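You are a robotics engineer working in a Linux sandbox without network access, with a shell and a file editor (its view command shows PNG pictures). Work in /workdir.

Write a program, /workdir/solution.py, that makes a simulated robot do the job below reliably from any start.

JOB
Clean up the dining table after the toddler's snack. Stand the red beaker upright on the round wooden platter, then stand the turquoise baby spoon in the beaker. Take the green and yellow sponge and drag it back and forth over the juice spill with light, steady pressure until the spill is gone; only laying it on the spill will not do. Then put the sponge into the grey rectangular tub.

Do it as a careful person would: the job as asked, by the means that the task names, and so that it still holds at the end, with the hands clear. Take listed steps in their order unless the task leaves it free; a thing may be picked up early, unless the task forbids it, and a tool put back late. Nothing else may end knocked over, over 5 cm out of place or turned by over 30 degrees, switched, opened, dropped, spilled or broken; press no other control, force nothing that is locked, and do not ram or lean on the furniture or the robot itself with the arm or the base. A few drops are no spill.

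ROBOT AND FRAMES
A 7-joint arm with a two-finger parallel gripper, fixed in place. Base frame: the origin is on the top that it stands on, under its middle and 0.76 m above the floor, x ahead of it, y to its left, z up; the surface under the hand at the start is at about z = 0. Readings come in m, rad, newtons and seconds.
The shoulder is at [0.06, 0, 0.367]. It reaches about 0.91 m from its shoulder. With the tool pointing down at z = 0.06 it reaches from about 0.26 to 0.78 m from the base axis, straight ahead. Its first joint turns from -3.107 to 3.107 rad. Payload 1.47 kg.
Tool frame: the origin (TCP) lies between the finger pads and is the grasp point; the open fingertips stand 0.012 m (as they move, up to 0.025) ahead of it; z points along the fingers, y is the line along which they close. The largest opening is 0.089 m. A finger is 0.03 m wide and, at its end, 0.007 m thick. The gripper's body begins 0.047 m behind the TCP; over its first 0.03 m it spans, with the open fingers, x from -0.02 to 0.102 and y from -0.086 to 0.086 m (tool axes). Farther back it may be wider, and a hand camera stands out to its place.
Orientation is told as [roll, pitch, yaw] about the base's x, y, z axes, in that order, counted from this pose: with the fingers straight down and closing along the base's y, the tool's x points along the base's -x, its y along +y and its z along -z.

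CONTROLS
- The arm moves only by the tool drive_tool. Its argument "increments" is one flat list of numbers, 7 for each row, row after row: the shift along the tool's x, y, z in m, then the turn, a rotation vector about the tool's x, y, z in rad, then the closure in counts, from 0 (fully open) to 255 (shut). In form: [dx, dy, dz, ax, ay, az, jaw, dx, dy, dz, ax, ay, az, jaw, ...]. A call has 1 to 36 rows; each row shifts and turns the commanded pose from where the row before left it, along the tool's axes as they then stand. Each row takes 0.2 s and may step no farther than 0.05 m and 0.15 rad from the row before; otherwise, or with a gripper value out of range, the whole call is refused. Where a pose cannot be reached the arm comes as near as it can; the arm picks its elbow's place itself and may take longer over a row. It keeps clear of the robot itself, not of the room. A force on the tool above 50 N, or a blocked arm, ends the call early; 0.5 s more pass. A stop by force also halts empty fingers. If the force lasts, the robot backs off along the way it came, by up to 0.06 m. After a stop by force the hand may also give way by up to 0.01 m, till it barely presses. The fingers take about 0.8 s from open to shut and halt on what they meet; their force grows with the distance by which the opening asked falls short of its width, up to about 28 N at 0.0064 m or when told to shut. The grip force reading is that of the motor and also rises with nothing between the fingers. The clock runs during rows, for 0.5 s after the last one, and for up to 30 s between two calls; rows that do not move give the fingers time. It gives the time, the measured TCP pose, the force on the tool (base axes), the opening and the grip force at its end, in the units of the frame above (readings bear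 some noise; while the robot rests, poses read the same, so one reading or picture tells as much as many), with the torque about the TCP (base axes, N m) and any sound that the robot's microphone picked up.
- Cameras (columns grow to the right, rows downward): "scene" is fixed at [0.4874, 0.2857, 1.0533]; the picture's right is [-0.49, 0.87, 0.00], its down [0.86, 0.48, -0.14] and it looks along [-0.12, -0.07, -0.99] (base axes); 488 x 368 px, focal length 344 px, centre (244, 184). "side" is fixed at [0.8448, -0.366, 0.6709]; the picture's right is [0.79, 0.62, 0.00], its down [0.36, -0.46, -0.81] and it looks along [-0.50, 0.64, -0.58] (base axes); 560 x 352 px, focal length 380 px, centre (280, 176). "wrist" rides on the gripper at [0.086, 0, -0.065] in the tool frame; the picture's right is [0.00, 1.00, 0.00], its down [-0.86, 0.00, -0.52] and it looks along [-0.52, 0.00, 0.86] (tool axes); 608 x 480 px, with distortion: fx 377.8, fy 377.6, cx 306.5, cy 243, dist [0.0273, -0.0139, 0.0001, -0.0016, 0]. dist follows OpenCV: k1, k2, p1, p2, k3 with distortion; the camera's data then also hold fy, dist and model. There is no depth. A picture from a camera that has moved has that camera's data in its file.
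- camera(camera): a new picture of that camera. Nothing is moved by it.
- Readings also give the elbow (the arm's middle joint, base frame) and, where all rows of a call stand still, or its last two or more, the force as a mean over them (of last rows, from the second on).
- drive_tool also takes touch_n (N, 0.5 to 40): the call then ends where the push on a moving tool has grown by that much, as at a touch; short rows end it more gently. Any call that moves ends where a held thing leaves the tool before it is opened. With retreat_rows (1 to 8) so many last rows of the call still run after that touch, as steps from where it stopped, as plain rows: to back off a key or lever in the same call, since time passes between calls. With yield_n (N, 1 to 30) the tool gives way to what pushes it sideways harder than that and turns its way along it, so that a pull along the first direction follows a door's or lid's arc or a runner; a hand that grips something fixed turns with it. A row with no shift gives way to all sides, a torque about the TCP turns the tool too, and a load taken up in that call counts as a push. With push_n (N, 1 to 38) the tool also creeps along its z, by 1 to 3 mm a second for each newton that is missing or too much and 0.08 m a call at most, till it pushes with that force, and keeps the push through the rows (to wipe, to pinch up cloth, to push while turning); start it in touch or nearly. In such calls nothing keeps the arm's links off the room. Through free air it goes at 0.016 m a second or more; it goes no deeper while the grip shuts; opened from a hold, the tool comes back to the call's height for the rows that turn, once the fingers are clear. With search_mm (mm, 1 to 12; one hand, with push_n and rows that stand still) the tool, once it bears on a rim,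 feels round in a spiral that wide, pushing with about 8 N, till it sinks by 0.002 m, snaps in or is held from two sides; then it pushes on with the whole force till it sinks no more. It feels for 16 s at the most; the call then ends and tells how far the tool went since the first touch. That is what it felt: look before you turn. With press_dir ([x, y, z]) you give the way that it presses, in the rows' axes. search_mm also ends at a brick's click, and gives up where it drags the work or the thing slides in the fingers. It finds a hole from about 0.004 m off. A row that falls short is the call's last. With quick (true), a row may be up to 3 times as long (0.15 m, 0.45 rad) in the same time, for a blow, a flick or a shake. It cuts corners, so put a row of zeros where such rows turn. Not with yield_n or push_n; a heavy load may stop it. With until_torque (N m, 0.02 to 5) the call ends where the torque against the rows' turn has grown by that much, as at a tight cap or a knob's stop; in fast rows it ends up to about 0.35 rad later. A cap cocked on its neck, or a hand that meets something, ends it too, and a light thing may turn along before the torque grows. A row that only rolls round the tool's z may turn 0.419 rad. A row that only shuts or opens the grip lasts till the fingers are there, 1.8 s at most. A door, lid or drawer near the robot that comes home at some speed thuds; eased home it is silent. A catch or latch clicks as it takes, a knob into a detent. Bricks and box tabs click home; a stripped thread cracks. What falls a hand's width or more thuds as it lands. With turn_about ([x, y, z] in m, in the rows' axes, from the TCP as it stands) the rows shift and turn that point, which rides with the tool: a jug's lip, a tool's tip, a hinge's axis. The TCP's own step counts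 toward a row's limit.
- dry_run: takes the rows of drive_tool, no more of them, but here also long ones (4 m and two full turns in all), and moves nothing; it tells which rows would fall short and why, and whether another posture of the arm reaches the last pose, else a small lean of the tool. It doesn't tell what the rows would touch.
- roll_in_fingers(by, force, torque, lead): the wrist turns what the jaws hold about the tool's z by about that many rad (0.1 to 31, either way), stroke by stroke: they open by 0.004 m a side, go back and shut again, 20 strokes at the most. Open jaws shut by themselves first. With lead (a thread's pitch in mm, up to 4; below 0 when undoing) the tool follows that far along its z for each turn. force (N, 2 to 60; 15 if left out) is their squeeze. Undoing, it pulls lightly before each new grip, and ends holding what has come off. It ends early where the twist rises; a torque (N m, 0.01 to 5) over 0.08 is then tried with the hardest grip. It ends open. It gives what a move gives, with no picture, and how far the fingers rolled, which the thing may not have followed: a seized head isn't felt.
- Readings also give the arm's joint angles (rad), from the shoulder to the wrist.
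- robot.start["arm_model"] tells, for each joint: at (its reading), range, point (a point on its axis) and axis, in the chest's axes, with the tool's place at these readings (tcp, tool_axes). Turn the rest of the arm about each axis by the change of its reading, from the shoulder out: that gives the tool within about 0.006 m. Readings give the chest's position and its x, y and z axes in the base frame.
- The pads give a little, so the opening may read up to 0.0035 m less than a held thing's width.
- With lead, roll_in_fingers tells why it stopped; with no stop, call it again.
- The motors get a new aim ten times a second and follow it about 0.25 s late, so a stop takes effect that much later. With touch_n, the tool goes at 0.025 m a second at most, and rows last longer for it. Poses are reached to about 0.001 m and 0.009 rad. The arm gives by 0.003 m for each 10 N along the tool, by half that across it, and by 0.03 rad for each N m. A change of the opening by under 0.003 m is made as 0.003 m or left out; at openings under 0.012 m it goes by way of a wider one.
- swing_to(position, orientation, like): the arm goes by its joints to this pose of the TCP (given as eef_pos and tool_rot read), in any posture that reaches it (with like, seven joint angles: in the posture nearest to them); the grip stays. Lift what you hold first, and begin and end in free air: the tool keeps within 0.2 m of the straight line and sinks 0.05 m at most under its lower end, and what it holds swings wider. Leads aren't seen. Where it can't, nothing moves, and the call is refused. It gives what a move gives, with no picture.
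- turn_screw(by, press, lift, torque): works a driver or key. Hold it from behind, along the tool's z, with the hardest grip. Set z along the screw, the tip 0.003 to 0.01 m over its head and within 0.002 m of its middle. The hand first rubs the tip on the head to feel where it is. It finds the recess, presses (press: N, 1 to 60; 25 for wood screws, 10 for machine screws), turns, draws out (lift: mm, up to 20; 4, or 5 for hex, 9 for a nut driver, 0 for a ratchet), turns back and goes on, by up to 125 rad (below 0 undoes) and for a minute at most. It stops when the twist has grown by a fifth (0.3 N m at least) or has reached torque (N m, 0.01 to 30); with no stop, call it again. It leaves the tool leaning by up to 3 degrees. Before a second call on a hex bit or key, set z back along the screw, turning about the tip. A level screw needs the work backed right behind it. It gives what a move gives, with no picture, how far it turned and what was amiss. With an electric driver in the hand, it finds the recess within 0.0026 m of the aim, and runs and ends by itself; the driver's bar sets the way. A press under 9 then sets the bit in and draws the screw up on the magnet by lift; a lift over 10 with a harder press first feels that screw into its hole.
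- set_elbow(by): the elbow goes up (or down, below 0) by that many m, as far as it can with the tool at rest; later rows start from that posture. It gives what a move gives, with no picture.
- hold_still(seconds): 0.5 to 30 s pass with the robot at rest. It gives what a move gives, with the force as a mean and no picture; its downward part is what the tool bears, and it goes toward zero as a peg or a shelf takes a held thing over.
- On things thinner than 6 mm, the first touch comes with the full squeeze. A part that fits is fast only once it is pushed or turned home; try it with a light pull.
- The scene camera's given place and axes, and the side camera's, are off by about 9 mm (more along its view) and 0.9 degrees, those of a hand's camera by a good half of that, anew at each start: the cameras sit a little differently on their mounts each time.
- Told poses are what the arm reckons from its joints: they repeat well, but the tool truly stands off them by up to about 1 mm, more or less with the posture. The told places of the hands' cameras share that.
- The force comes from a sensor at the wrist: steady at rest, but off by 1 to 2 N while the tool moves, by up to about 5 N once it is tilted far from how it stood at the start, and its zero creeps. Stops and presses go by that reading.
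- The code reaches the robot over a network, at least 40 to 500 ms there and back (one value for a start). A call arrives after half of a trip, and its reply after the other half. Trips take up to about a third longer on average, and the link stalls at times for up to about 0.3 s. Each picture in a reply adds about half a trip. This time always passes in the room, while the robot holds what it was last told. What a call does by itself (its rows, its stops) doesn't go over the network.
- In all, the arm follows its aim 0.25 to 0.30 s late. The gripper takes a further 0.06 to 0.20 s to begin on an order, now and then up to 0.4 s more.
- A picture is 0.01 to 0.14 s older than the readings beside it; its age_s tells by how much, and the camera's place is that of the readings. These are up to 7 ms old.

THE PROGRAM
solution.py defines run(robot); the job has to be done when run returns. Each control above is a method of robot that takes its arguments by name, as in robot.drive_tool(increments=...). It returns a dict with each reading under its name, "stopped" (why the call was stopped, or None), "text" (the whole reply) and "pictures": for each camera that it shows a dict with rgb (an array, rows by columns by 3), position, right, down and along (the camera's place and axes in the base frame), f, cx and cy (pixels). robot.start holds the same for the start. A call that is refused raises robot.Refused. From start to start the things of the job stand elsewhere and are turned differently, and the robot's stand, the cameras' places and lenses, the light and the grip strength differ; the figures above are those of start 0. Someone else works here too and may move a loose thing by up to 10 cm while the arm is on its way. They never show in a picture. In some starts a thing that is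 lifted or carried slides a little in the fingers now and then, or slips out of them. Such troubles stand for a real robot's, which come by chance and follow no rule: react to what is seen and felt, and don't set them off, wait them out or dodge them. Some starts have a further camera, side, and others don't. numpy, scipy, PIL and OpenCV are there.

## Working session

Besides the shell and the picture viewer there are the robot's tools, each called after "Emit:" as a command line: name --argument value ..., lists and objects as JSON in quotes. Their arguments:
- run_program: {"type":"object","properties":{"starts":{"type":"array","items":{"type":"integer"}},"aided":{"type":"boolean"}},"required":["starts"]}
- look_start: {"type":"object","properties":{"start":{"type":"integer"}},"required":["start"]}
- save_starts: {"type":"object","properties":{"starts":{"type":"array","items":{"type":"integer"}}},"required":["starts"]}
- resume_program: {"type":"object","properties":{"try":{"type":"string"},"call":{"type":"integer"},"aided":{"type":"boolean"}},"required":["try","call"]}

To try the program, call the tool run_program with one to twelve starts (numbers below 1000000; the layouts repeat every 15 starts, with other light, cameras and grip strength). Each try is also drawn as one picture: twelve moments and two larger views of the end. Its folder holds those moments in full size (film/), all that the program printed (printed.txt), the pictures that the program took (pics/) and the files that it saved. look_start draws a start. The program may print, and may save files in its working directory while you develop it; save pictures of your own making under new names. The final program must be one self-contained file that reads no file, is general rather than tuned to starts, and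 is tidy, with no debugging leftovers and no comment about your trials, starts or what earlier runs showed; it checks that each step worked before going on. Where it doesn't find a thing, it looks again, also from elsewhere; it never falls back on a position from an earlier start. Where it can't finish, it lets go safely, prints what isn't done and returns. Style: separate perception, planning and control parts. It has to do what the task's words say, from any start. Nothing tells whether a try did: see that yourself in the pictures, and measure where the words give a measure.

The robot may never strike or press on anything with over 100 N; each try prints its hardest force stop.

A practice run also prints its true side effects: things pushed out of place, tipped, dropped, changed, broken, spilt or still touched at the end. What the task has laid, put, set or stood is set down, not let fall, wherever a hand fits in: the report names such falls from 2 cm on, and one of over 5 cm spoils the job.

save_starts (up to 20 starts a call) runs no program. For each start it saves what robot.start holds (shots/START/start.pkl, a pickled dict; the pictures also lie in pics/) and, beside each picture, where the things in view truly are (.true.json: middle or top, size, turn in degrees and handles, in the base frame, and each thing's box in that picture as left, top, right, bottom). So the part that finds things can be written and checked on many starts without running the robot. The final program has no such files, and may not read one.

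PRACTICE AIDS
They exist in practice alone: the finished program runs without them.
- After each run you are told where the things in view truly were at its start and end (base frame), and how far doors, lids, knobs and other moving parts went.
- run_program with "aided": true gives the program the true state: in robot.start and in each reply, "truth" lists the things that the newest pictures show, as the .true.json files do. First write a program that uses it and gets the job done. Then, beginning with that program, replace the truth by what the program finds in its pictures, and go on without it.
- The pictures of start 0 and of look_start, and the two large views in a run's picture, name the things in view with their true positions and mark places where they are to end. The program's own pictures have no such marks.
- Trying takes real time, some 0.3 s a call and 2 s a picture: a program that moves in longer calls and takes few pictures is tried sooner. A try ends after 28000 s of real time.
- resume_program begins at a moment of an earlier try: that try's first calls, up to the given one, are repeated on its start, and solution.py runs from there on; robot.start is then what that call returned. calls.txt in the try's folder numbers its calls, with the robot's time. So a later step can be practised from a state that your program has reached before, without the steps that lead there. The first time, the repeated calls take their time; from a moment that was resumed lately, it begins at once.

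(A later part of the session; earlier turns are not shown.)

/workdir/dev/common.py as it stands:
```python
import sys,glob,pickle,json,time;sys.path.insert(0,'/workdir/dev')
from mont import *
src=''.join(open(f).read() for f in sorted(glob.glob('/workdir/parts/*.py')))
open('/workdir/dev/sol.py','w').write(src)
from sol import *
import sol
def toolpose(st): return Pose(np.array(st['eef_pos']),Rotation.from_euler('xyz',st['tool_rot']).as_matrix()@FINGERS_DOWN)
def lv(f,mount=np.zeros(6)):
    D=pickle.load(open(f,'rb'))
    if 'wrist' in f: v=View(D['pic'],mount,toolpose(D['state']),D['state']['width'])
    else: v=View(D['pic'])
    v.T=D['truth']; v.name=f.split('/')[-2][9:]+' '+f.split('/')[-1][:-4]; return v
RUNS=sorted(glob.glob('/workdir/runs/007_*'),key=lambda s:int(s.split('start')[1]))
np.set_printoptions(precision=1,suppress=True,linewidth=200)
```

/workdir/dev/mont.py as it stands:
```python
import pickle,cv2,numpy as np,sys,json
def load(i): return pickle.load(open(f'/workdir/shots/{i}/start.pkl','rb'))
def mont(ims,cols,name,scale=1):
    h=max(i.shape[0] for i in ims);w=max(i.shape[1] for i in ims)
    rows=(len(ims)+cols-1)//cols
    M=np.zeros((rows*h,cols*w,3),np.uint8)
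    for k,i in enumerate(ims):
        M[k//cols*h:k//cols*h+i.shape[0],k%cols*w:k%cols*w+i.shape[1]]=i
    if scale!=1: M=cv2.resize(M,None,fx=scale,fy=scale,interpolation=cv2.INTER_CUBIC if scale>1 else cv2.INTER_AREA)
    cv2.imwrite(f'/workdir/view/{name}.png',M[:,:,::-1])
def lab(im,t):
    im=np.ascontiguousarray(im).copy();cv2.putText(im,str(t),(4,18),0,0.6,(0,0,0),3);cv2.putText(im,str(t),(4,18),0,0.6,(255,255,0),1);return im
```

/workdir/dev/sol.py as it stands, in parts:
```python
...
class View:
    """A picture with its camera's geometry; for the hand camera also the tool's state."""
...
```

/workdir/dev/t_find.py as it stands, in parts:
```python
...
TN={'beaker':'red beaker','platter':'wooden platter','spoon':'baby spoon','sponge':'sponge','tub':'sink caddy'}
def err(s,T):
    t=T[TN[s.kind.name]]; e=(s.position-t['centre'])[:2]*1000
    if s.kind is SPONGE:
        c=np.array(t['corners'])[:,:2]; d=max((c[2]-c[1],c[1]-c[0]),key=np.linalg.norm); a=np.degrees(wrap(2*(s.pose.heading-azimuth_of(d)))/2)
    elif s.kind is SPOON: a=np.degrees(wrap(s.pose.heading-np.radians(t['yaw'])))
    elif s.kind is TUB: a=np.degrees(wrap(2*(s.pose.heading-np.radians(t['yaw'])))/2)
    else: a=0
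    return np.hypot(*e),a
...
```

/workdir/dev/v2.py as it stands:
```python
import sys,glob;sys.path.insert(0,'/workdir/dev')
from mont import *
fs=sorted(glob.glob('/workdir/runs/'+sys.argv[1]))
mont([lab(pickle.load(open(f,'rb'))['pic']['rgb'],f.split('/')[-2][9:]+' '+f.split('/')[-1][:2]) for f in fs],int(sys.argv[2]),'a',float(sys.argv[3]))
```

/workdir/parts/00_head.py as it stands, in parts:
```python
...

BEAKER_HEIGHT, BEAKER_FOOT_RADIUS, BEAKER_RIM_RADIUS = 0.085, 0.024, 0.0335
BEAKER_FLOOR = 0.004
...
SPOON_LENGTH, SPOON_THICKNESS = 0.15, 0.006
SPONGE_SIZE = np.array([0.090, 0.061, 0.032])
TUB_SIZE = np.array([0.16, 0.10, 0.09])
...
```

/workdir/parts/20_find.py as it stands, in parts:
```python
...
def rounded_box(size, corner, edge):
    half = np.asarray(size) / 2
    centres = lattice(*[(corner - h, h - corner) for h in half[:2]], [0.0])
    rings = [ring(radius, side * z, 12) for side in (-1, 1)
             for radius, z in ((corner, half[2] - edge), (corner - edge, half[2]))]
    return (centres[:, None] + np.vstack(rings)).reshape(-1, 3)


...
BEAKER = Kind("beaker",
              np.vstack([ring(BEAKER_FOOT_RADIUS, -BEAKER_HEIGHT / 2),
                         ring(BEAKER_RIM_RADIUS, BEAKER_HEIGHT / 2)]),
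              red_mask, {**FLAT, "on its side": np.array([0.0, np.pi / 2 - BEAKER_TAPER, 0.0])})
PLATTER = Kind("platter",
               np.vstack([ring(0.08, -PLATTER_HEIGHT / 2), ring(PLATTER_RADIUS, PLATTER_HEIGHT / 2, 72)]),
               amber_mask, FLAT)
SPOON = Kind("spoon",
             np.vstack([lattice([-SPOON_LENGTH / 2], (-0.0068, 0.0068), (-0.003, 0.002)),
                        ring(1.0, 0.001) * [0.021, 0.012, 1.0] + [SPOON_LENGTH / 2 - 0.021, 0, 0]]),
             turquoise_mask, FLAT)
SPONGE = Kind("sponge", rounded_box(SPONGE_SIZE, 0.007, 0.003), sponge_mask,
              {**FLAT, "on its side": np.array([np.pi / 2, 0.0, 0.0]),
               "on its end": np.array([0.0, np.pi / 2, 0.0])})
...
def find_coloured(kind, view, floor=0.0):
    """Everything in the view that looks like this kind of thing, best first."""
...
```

View /workdir/view/a.png

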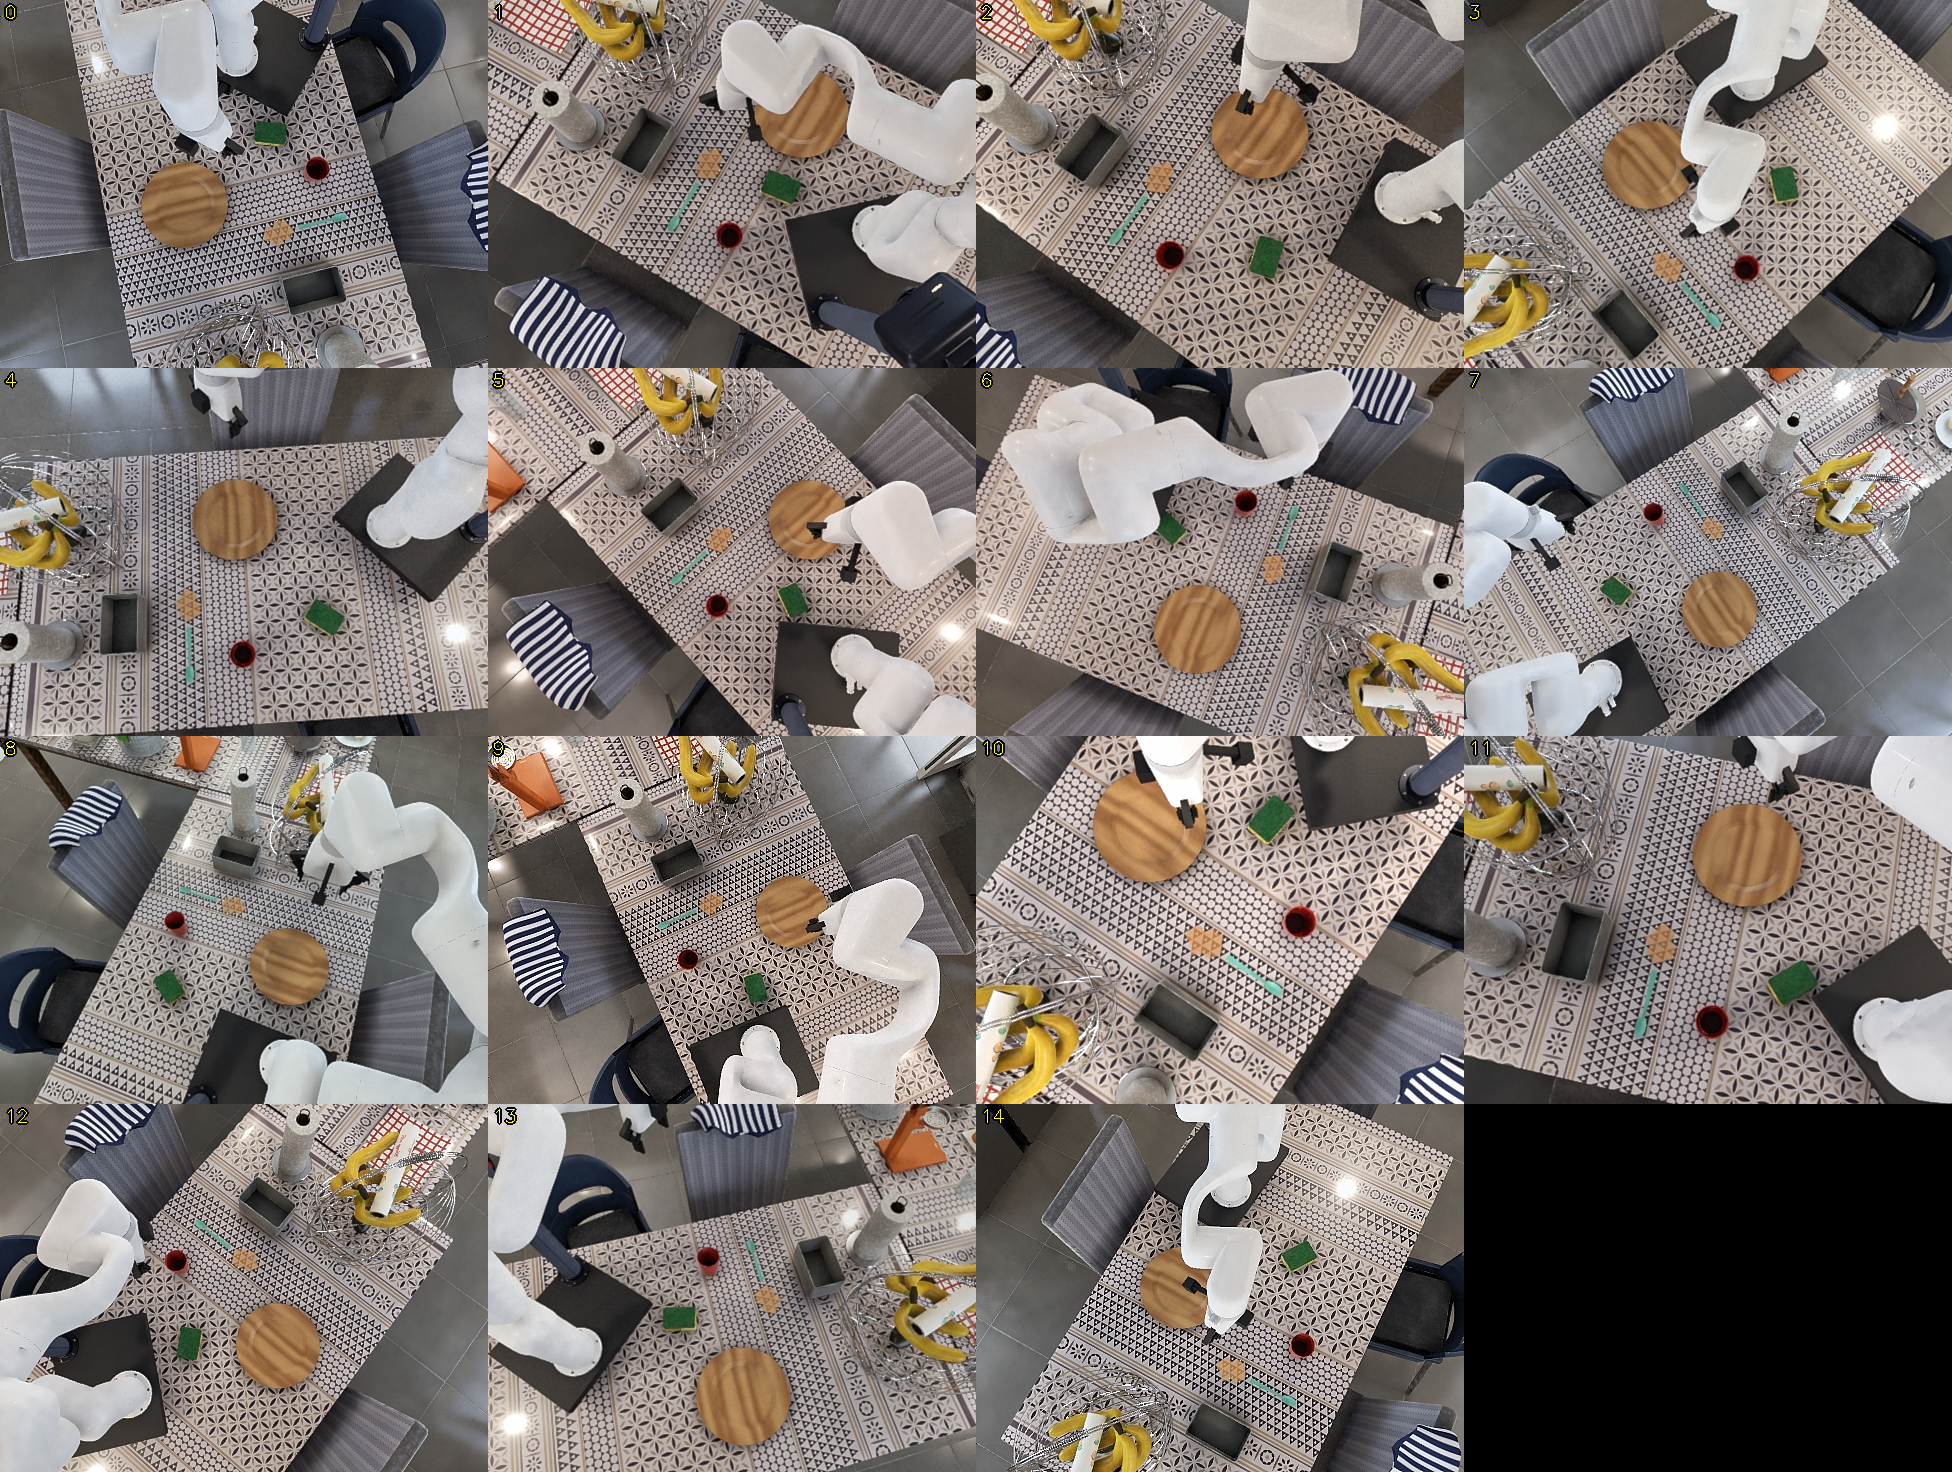

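```bash
cd /workdir && python - <<'E'
import re
p='parts/00_head.py';s=open(p).read()
s=s.replace("0.085, 0.024, 0.0335","0.085, 0.027, 0.0343").replace("np.array([0.090, 0.061, 0.032])","np.array([0.0943, 0.0646, 0.032])")
open(p,'w').write(s)
p='parts/20_find.py';s=open(p).read()
s=s.replace("(-0.0068, 0.0068)","(-0.0066, 0.0066)").replace("[0.021, 0.012, 1.0] + [SPOON_LENGTH / 2 - 0.021, 0, 0]","[0.023, 0.0134, 1.0] + [SPOON_LENGTH / 2 - 0.023, 0, 0]").replace("rounded_box(SPONGE_SIZE, 0.007, 0.003)","rounded_box(SPONGE_SIZE, 0.0075, 0.0014)")
open(p,'w').write(s)
E
cat > dev/t_scene.py <<'E'
from t_find import *
def shot(i,cam):
    s=load(i)
    if cam not in s['pictures']: return None
    v=View(s['pictures'][cam]); v.T={}
    for c in s['pictures']:
        v.T.update({t['name']:t for t in json.load(open(f'/workdir/shots/{i}/pics/000_{c}.true.json'))['things']})
    return v
if __name__=='__main__':
  for cam in ('scene','side'):
    for i in range(40):
        v=shot(i,cam)
        if v is None: continue
        o=[];t=time.time()
        for k in (BEAKER,PLATTER,SPOON,SPONGE):
            f=find_coloured(k,v)
            o.append('%-28s'%(' '.join('%.0f/%.0f/%.2f%s'%(*err(s,v.T),s.score,'' if s.rest=='flat' else 'S') for s in f[:2]) if TN[k.name] in v.T else '?'))
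        print(cam,'%2d'%i,*o,'%.1f'%(time.time()-t))
E
cd dev && python t_scene.py
```

```text
scene  0 19/0/0.87                    17/0/0.98                    19/-1/0.92                   19/0/0.94 695/-83/0.68       0.2
scene  1 13/0/0.89                    23/0/0.81                    15/-1/0.92                   15/1/0.93 598/-64/0.54S      0.1
scene  2 2/0/0.90                     9/0/0.94                     2/-1/0.92                    4/-1/0.95 814/5/0.73         0.1
scene  3 21/0/0.94                    18/0/0.95                    21/-1/0.93                   19/-1/0.91 903/81/0.64S      0.2
scene  4 14/0/0.86                    16/0/0.94                    18/-1/0.89                   11/-1/0.90 844/-11/0.59      0.1
scene  5 2/0/0.94                     8/0/0.95                     5/-1/0.90                    5/-2/0.94 736/-40/0.70       0.1
scene  6 8/0/0.85                     12/0/0.96                    8/-1/0.87                    8/-1/0.75                    0.1
scene  7 2/0/0.87                     7/0/0.96                     3/-2/0.91                    8/-1/0.88                    0.1
scene  8 14/0/0.85                    10/0/0.95                    14/-1/0.83                   11/1/0.92 828/12/0.57        0.1
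scene  9 23/0/0.86                    18/0/0.96                    23/-1/0.95                   19/-0/0.94                   0.1
scene 10 5/0/0.90                     8/0/0.91                     5/-0/0.94                    8/-1/0.95 717/-50/0.64       0.1
scene 11 11/0/0.92                    12/0/0.95                    9/-0/0.93                    12/1/0.94                    0.1
scene 12 15/0/0.85                    16/0/0.95                    14/-1/0.92                   17/-1/0.94                   0.1
scene 13 18/0/0.87 934/0/0.34         17/0/0.97                    20/-1/0.92                   18/0/0.90                    0.1
scene 14 18/0/0.89                    19/0/0.77                    18/-0/0.91                   18/-0/0.89 833/-2/0.81S      0.3
scene 15 20/0/0.84                    26/0/0.91                    19/-2/0.85                   21/0/0.94                    0.1
scene 16 9/0/0.90                     6/0/0.97                     7/-0/0.83                    6/1/0.91 695/-12/0.64S       0.2
scene 17 23/0/0.90                    32/0/0.93                    25/0/0.93                    25/-1/0.92 799/-58/0.51S     0.2
scene 18 7/0/0.93                     9/0/0.98                     9/-1/0.93                    10/-0/0.93 840/51/0.57       0.1
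scene 19 0/0/0.87                     5/0/0.98                     2/-0/0.95                    5/-3/0.91 756/-38/0.61       0.2
scene 20 11/0/0.96                    9/0/0.67                     13/1/0.89                    6/-0/0.95                    0.1
scene 21 12/0/0.91                    14/0/0.95                    16/-0/0.92                   11/1/0.88 768/-0/0.75        0.2
scene 22 11/0/0.88                    6/0/0.96                     13/-1/0.93                   8/-1/0.90                    0.1
scene 23 24/0/0.88                    34/0/0.92                    29/-1/0.94                   23/-0/0.92 836/66/0.84       0.1
scene 24 5/0/0.88                     6/0/0.96                     7/-0/0.90                    6/2/0.86 738/-18/0.60        0.1
scene 25 10/0/0.88                    11/0/0.97                    11/0/0.94                    11/1/0.91 716/-24/0.61       0.1
scene 26 26/0/0.94                    15/0/0.99                    29/0/0.93                    22/2/0.97 670/-0/0.67        0.2
scene 27 7/0/0.92 878/0/0.46          10/0/0.99                    7/-0/0.87                    10/-1/0.94                   0.1
scene 28 3/0/0.87                     7/0/0.97                     2/-2/0.92                    3/1/0.92 675/-19/0.61        0.1
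scene 29 17/0/0.89                    20/0/0.94                    20/-1/0.92                   18/-2/0.94 746/-31/0.77      0.2
scene 30 22/0/0.92                    18/0/0.98                    21/-0/0.91                   25/1/0.92                    0.1
scene 31 17/0/0.89                    19/0/0.97                    17/0/0.84                    19/3/0.90 707/63/0.65        0.1
scene 32 8/0/0.89                     7/0/0.97                     10/0/0.90                    6/-1/0.92                    0.1
scene 33 14/0/0.93                    17/0/0.98                    14/-1/0.94                   18/-1/0.94 881/-30/0.45S     0.2
scene 34 12/0/0.87                    15/0/0.98                    10/0/0.88                    12/2/0.97                    0.1
scene 35 7/0/0.90                     6/0/0.97                     7/1/0.95                     10/0/0.91 669/2/0.45         0.2
scene 36 23/0/0.85                    21/0/0.96                    24/-1/0.92                   23/1/0.90 799/-81/0.59S      0.2
scene 37 13/0/0.89                    10/0/0.97                    15/-0/0.93                   13/2/0.95                    0.1
scene 38 16/0/0.93                    18/0/0.99                    14/-1/0.95                   23/-1/0.92 855/-67/0.46      0.2
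scene 39 3/0/0.88                     3/0/0.98                     4/-0/0.91                    1/-1/0.89 680/27/0.49        0.2
side  0 12/0/0.92 970/0/0.31S        4/0/0.98                     17/-1/0.83                   10/2/0.91                    0.1
side  1 938/0/0.33S 830/0/0.28S      5/0/0.97 1053/0/0.51         14/-0/0.79                   11/-0/0.89                   0.1
side  2 19/0/0.91                    26/0/0.92 1093/0/0.29        16/2/0.84                    23/2/0.85 606/10/0.52        0.1
side  3 6/0/0.90 453/0/0.12          3/0/0.98 1060/0/0.12         8/0/0.88                     10/0/0.88 801/82/0.45        0.2
side  4 8/0/0.91                     8/0/0.90                     10/0/0.91                    8/-1/0.92                    0.1
side  5 13/0/0.90 1088/0/0.54S       16/0/0.95                    12/1/0.89                    13/-1/0.93 514/-19/0.43      0.3
side  6 11/0/0.94 823/0/0.24S        6/0/0.44 72/0/0.40           10/1/0.87                    10/-1/0.90 716/-36/0.40      0.3
side  7 6/0/0.94                     2/0/0.96                     6/0/0.94                     9/1/0.88 802/74/0.46         0.2
side  8 9/0/0.96                     17/0/0.86                    10/-0/0.90                   7/0/0.95 998/49/0.09         0.1
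side  9 14/0/0.93 993/0/0.11         10/0/0.97                    16/-0/0.91                   14/-2/0.88 758/-45/0.51      0.1
side 10 3/0/0.94 932/0/0.26S         3/0/0.98 1085/0/0.21         2/-0/0.89                    10/-2/0.94 510/77/0.42       0.2
side 11 4/0/0.95                     9/0/0.82 1380/0/0.25         4/1/0.88                     4/-1/0.92 724/67/0.50        0.2
side 12 11/0/0.89                    10/0/0.97                    10/0/0.92                    9/-1/0.94 742/-18/0.49       0.1
side 13 5/0/0.91                     5/0/0.97 1369/0/0.51         5/-0/0.89                    4/2/0.93                     0.1
side 14 1/0/0.92                     6/0/0.89                     2/1/0.86                     2/2/0.90 834/38/0.57         0.2
side 15 15/0/0.92                    20/0/0.97                    15/-0/0.90                   17/1/0.89                    0.1
side 16 20/0/0.94                    17/0/0.97                    19/0/0.88                    22/3/0.91                    0.1
side 17 10/0/0.92                    14/0/0.97                    7/0/0.83                     11/-4/0.89                   0.1
side 18 9/0/0.87 787/0/0.09          9/0/0.96                     14/-1/0.88                   11/1/0.87                    0.1
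side 19 4/0/0.95                     2/0/0.98                     5/-0/0.96                    1/1/0.97                     0.1
side 20 2/0/0.95                     6/0/0.98                     3/1/0.92                     5/1/0.93                     0.1
side 21 7/0/0.93                     7/0/0.98 1228/0/0.36         6/0/0.89                     6/-1/0.89 723/-32/0.58       0.2
side 22 19/0/0.89 968/0/0.36S        15/0/0.96                    16/-1/0.84                   14/-0/0.87 746/-14/0.20      0.1
side 23 9/0/0.94                     4/0/0.96                     7/1/0.88                     9/0/0.90 606/82/0.26         0.1
side 24 9/0/0.94 1201/0/0.58S        22/0/0.51 8/0/0.29           9/1/0.90                     5/0/0.91                     0.2
side 25 10/0/0.90                    5/0/0.96                     9/1/0.91                     10/0/0.93                    0.1
side 26 6/0/0.94                     4/0/0.98                     4/0/0.93                     6/1/0.89                     0.1
side 27 2/0/0.93 789/0/0.24          6/0/0.94                     3/1/0.89                     2/-0/0.89 605/-10/0.46       0.2
side 28 9/0/0.93 803/0/0.19          3/0/0.97                     9/0/0.83                     10/0/0.92 521/-72/0.28       0.2
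side 29 10/0/0.88                    15/0/0.92                    7/1/0.85                     13/2/0.86 839/45/0.55        0.2
side 30 10/0/0.94                    19/0/0.94                    7/-0/0.87                    12/-2/0.90                   0.1
side 31 15/0/0.92                    12/0/0.96                    14/0/0.89                    16/1/0.93 618/-2/0.47        0.2
side 32 10/0/0.92                    36/0/0.69                    8/1/0.92                     16/0/0.91                    0.1
side 33 6/0/0.95                     1/0/0.97                     5/0/0.91                     6/-0/0.95                    0.1
side 34 13/0/0.91                    7/0/0.95                     11/1/0.87                    15/-1/0.91                   0.1
side 35 18/0/0.94 453/0/0.08         4/0/0.98                     21/1/0.86                    14/-1/0.91 718/-29/0.60      0.1
side 36 12/0/0.96                    8/0/0.96                     11/1/0.92                    11/2/0.91 773/-20/0.50       0.2
side 37 17/0/0.89 826/0/0.09         8/0/0.99 1259/0/0.43         19/0/0.92                    17/2/0.88                    0.1
side 38 11/0/0.94                    11/0/0.62 1050/0/0.27        12/1/0.83                    14/-2/0.91 749/76/0.43       0.2
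side 39 2/0/0.93 764/0/0.32S         6/0/0.96 1098/0/0.32         4/1/0.91                     3/1/0.92 525/-85/0.59        0.2
```

```bash
cd /workdir && python dev/v2.py '007_start*/t1_wrist.pkl' 4 0.7
```

```text
(no output)
```

View /workdir/view/a.png

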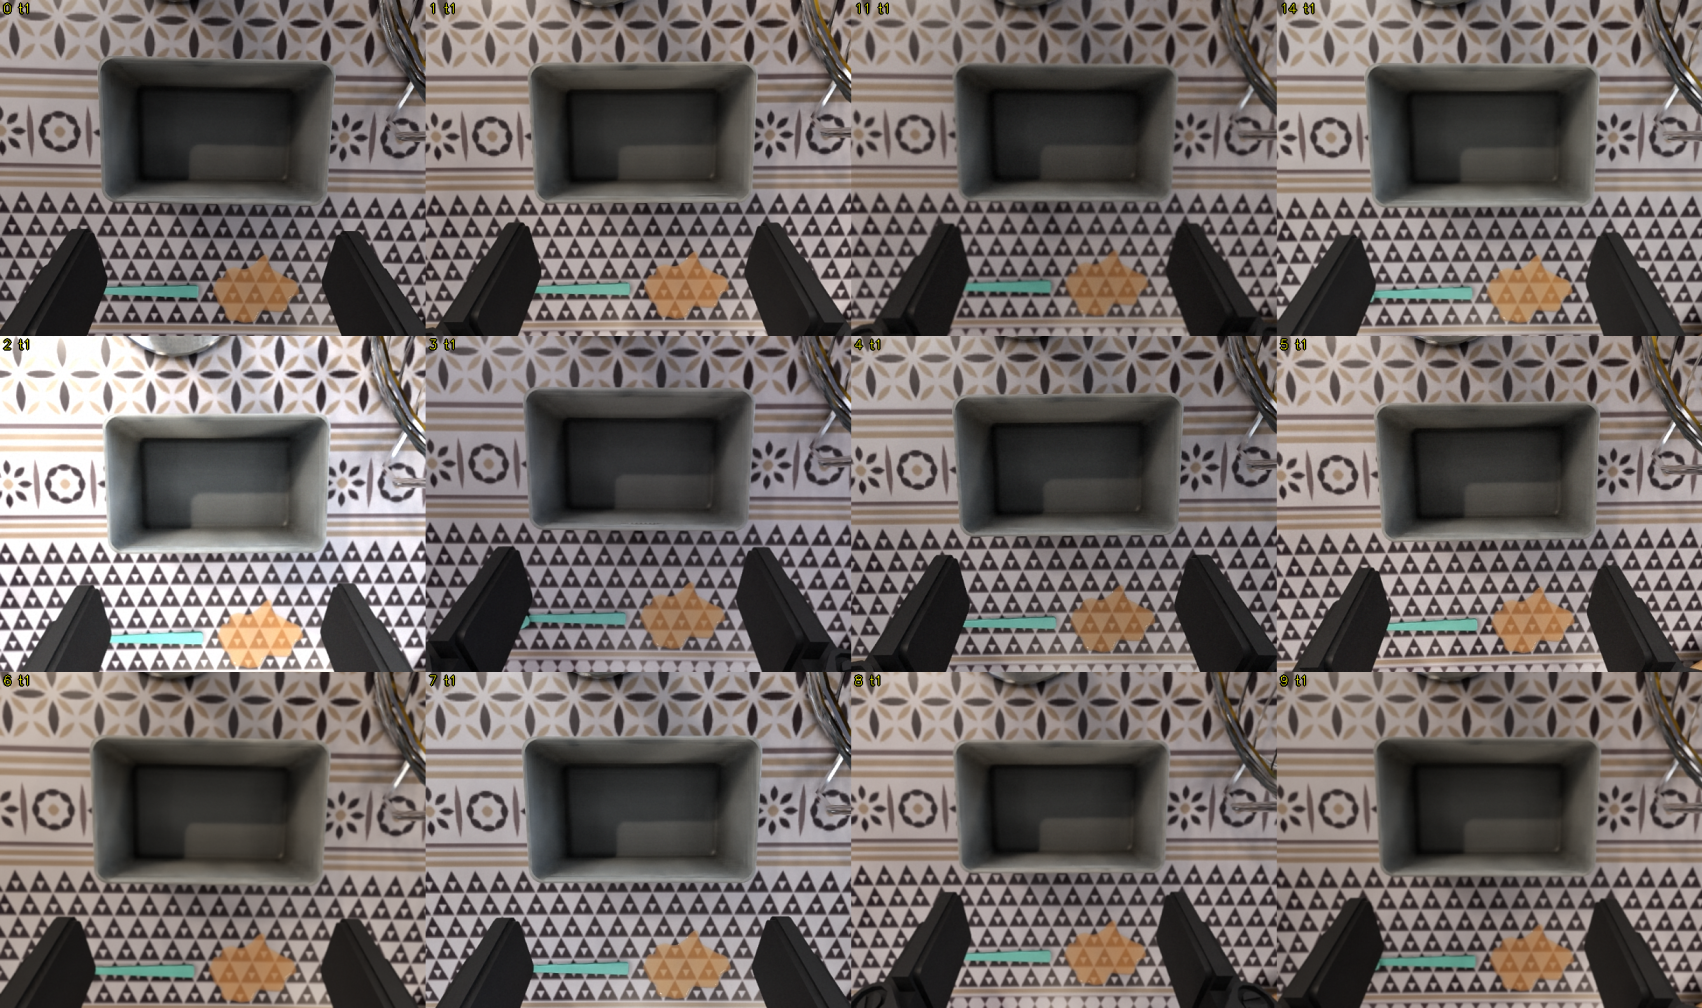

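```bash
cd /workdir/dev && cat > g.py <<'E'
from t_scene import *
ims=[]
def tint(v):
    r,y,L=v.tones
    g=y-r
    return cv2.cvtColor(np.clip(128+g*800,0,255).astype(np.uint8),cv2.COLOR_GRAY2RGB)
for r in RUNS[::2][:4]: ims.append(cv2.resize(tint(lv(r+'/t0_wrist.pkl')),(488,368)))
for i in (0,1,9,13,17,22,26,38): ims.append(lab(tint(shot(i,'scene')),i))
mont(ims,4,'a',0.9)
E
python g.py
```

```text
(no output)
```

View /workdir/view/a.png

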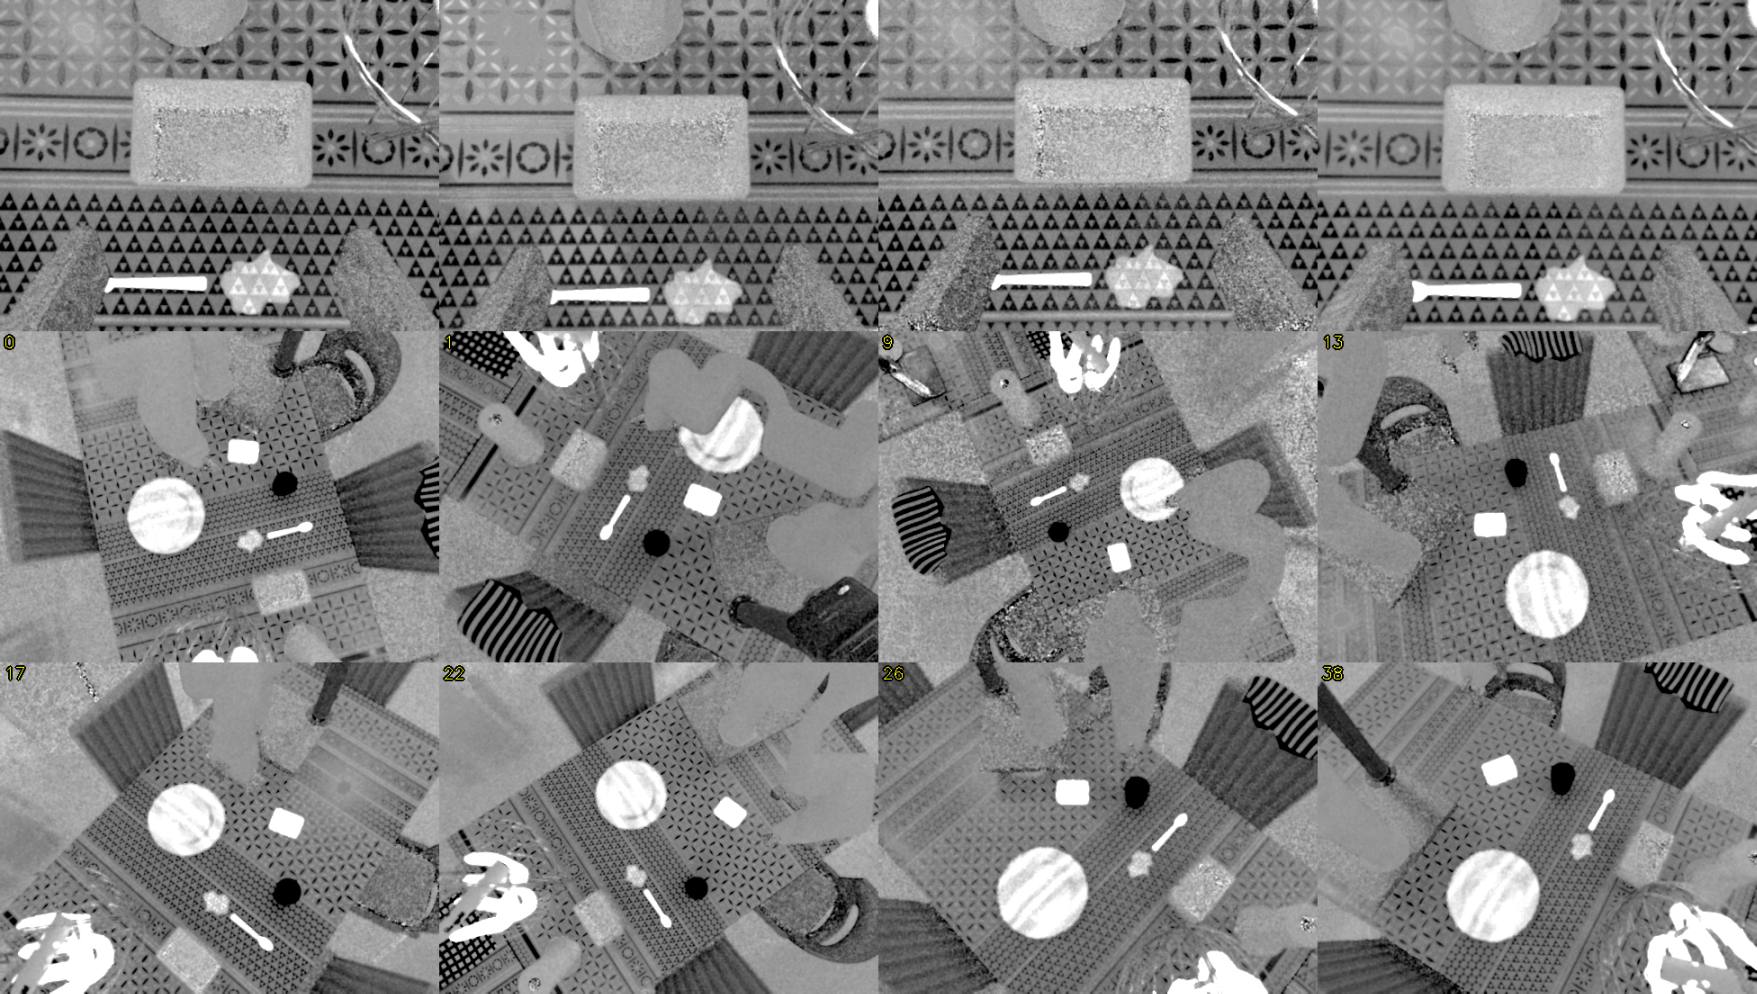

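```bash
cd /workdir
ls runs/006_start4 runs/003_start0 runs/010_start1 runs/009_start4; sed -n '/^def run/,$p' runs/006_start4/solution.py; python dev/v2.py '006_start4/*_wrist.pkl' 5 0.6
```

```text
runs/003_start0:
b0_wrist.pkl
b1_wrist.pkl
b2_wrist.pkl
b3_wrist.pkl
b4_wrist.pkl
b5_wrist.pkl
b6_wrist.pkl
calls.txt
film.png
p0_wrist.pkl
p1_wrist.pkl
p2_wrist.pkl
p3_wrist.pkl
printed.txt
s0_wrist.pkl
s1_wrist.pkl
s2_wrist.pkl
s3_side.pkl
s3_wrist.pkl
s4_scene.pkl
s4_side.pkl
s4_wrist.pkl
s5_side.pkl
s5_wrist.pkl
s6_wrist.pkl
s7_wrist.pkl
s8_side.pkl
s8_wrist.pkl
s9_wrist.pkl
solution.py
t0_wrist.pkl
t1_wrist.pkl
t2_wrist.pkl
t3_side.pkl
t3_wrist.pkl
t4_wrist.pkl
t5_scene.pkl
t5_wrist.pkl
w0_wrist.pkl
w1_wrist.pkl
w1a_wrist.pkl
w2_wrist.pkl
w2a_wrist.pkl
w3_wrist.pkl
w3a_wrist.pkl

runs/006_start4:
calls.txt
film
film.png
p0_wrist.pkl
p1_wrist.pkl
p2_wrist.pkl
p3_wrist.pkl
pics
printed.txt
solution.py
t0_wrist.pkl
t1_wrist.pkl
t2_wrist.pkl
t3_side.pkl
t3_wrist.pkl
t4_wrist.pkl
t5_scene.pkl
t5_wrist.pkl
w0_wrist.pkl
w1_wrist.pkl
w1a_wrist.pkl
w2_wrist.pkl
w2a_wrist.pkl
w3_wrist.pkl
w3a_wrist.pkl

runs/009_start4:
calls.txt
film
film.png
pics
printed.txt
solution.py
x_wrist.pkl
y_wrist.pkl
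z_wrist.pkl

runs/010_start1:
calls.txt
film
film.png
pics
printed.txt
solution.py
y_wrist.pkl
z_wrist.pkl
def run(robot):
    a=A(robot); T=a.T
    def hold(tag='hold'): a.show(tag,a.upd(robot.hold_still(seconds=0.5)))
    def dry(way,jaw=255):
        r=robot.dry_run(increments=[float(x) for row in a.rows(way,1,3,jaw) for x in row]); print('DRY',[np.round(w[0],3).tolist() for w in way[-2:]],r['text'][:170])
    a.go([0.36,0.0,0.25],down(-np.pi/2)); a.grip(255)
    Rr=down(-np.pi/2)
    dry([([0.25,0.2,0.2],Rr),([0.13,0.215,0.2],Rr),([0.13,0.215,0.1],Rr)])
    Rr=down(-np.pi/2)
    dry([([0.3,0.19,0.2],Rr),([0.3,0.19,0.105],Rr),([0.1,0.19,0.105],Rr)])
    dry([([0.3,0.19,0.2],Rr),([0.3,0.19,0.03],Rr),([0.1,0.19,0.03],Rr)])
    dry([([0.3,0.19,0.2],Rr),([0.3,0.19,0.03],Rr),([0.1,0.19,0.03],Rr)],0)
    dry([([0.36,0.0,0.03],Rr),([0.1,0.0,0.03],Rr)])
    dry([([0.36,0.0,0.13],Rr),([0.1,0.0,0.13],Rr)])
    dry([([0.36,0.0,0.25],Rr),([0.1,0.0,0.25],Rr)])
    a.grip(0)
    dry([([0.3,0.19,0.2],Rr),([0.3,0.19,0.03],Rr),([0.1,0.19,0.03],Rr)],0)
    c=np.array(T['sponge']['corners'])[:,:2]; m=np.r_[c.mean(0),0]; e=max((c[2]-c[1],c[1]-c[0]),key=np.linalg.norm); e=e*np.sign(e[0]); ys=np.arctan2(e[1],e[0])-np.pi
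    print(T['sponge'],ys)
    sp=np.array(T['baby spoon']['centre']); ya=np.radians(T['baby spoon']['yaw']); s=np.array([np.cos(ya),np.sin(ya),0]); yaw=ya-1.5*np.pi
    n=np.array([s[1],-s[0],0])
    a.go(*look_pose(m,ys,0.3)); a.pic('wrist','p0')
    al=np.radians(22); tip=np.array([0,0,0.022]); R=down(ys,al)
    def at(q,h,R): return np.array([q[0],q[1],h+0.013])-R@tip,R
    a.jaw=jaw_of(0.078)
    a.go(*at(m,0.06,R)); a.pic('wrist','p1')
    a.go(*at(m,0,R),step=0.02)
    for w in (0.062,0.057,0.053,0.049,0.045,0.04): a.grip(jaw_of(w))
    a.pic('wrist','p2'); a.grip(jaw_of(0.05))
    a.go(*at(m,0.1,R),step=0.02); a.pic('wrist','p3'); print(T['sponge'])
    q=sp-0.135*s; R=down(yaw,al)
    a.go(*at(q,0.12,R)); a.pic('wrist','w0')
    for k in range(3):
        a.go(*at(q,0.012,R)); a.go(*at(q,-0.01,R),step=0.003,touch_n=2.0,tag='touch'); hold()
        p=a.p
        a.drive(a.rows([(p+0.03*n,R),(p-0.03*n,R),(p,R)],step=0.01),'wipe',push_n=4.0,press_dir=list(R.T@[0,0,-1.])); print(T['sponge'])
        hold(); a.pic('wrist','w%da'%(k+1))
        a.go(*at(q-0.09*n,0.12,R)); a.pic('wrist','w%d'%(k+1))
    t=np.array(T['sink caddy']['centre']); t[2]=0
    a.go(*at(t-0.1*n,0.17,R)); a.pic('wrist','t0')
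    a.go(*at(t,0.12,R)); a.pic('wrist','t1')
    a.go(*at(t,0.10,R)); a.pic('wrist','t2'); print(T['sponge'],T['sink caddy'])
    a.go(*at(t,-0.005,R),step=0.005,touch_n=2.5,tag='touch'); hold(); a.pic('wrist','t3');a.pic('side','t3'); print(T['sponge'],T['sink caddy'])
    a.grip(jaw_of(0.067)); a.pic('wrist','t4')
    a.go(*at(t-0.02*n,0.16,R),step=0.02); a.pic('wrist','t5'); a.pic('scene','t5'); print(T['sponge'],T['sink caddy'])
```

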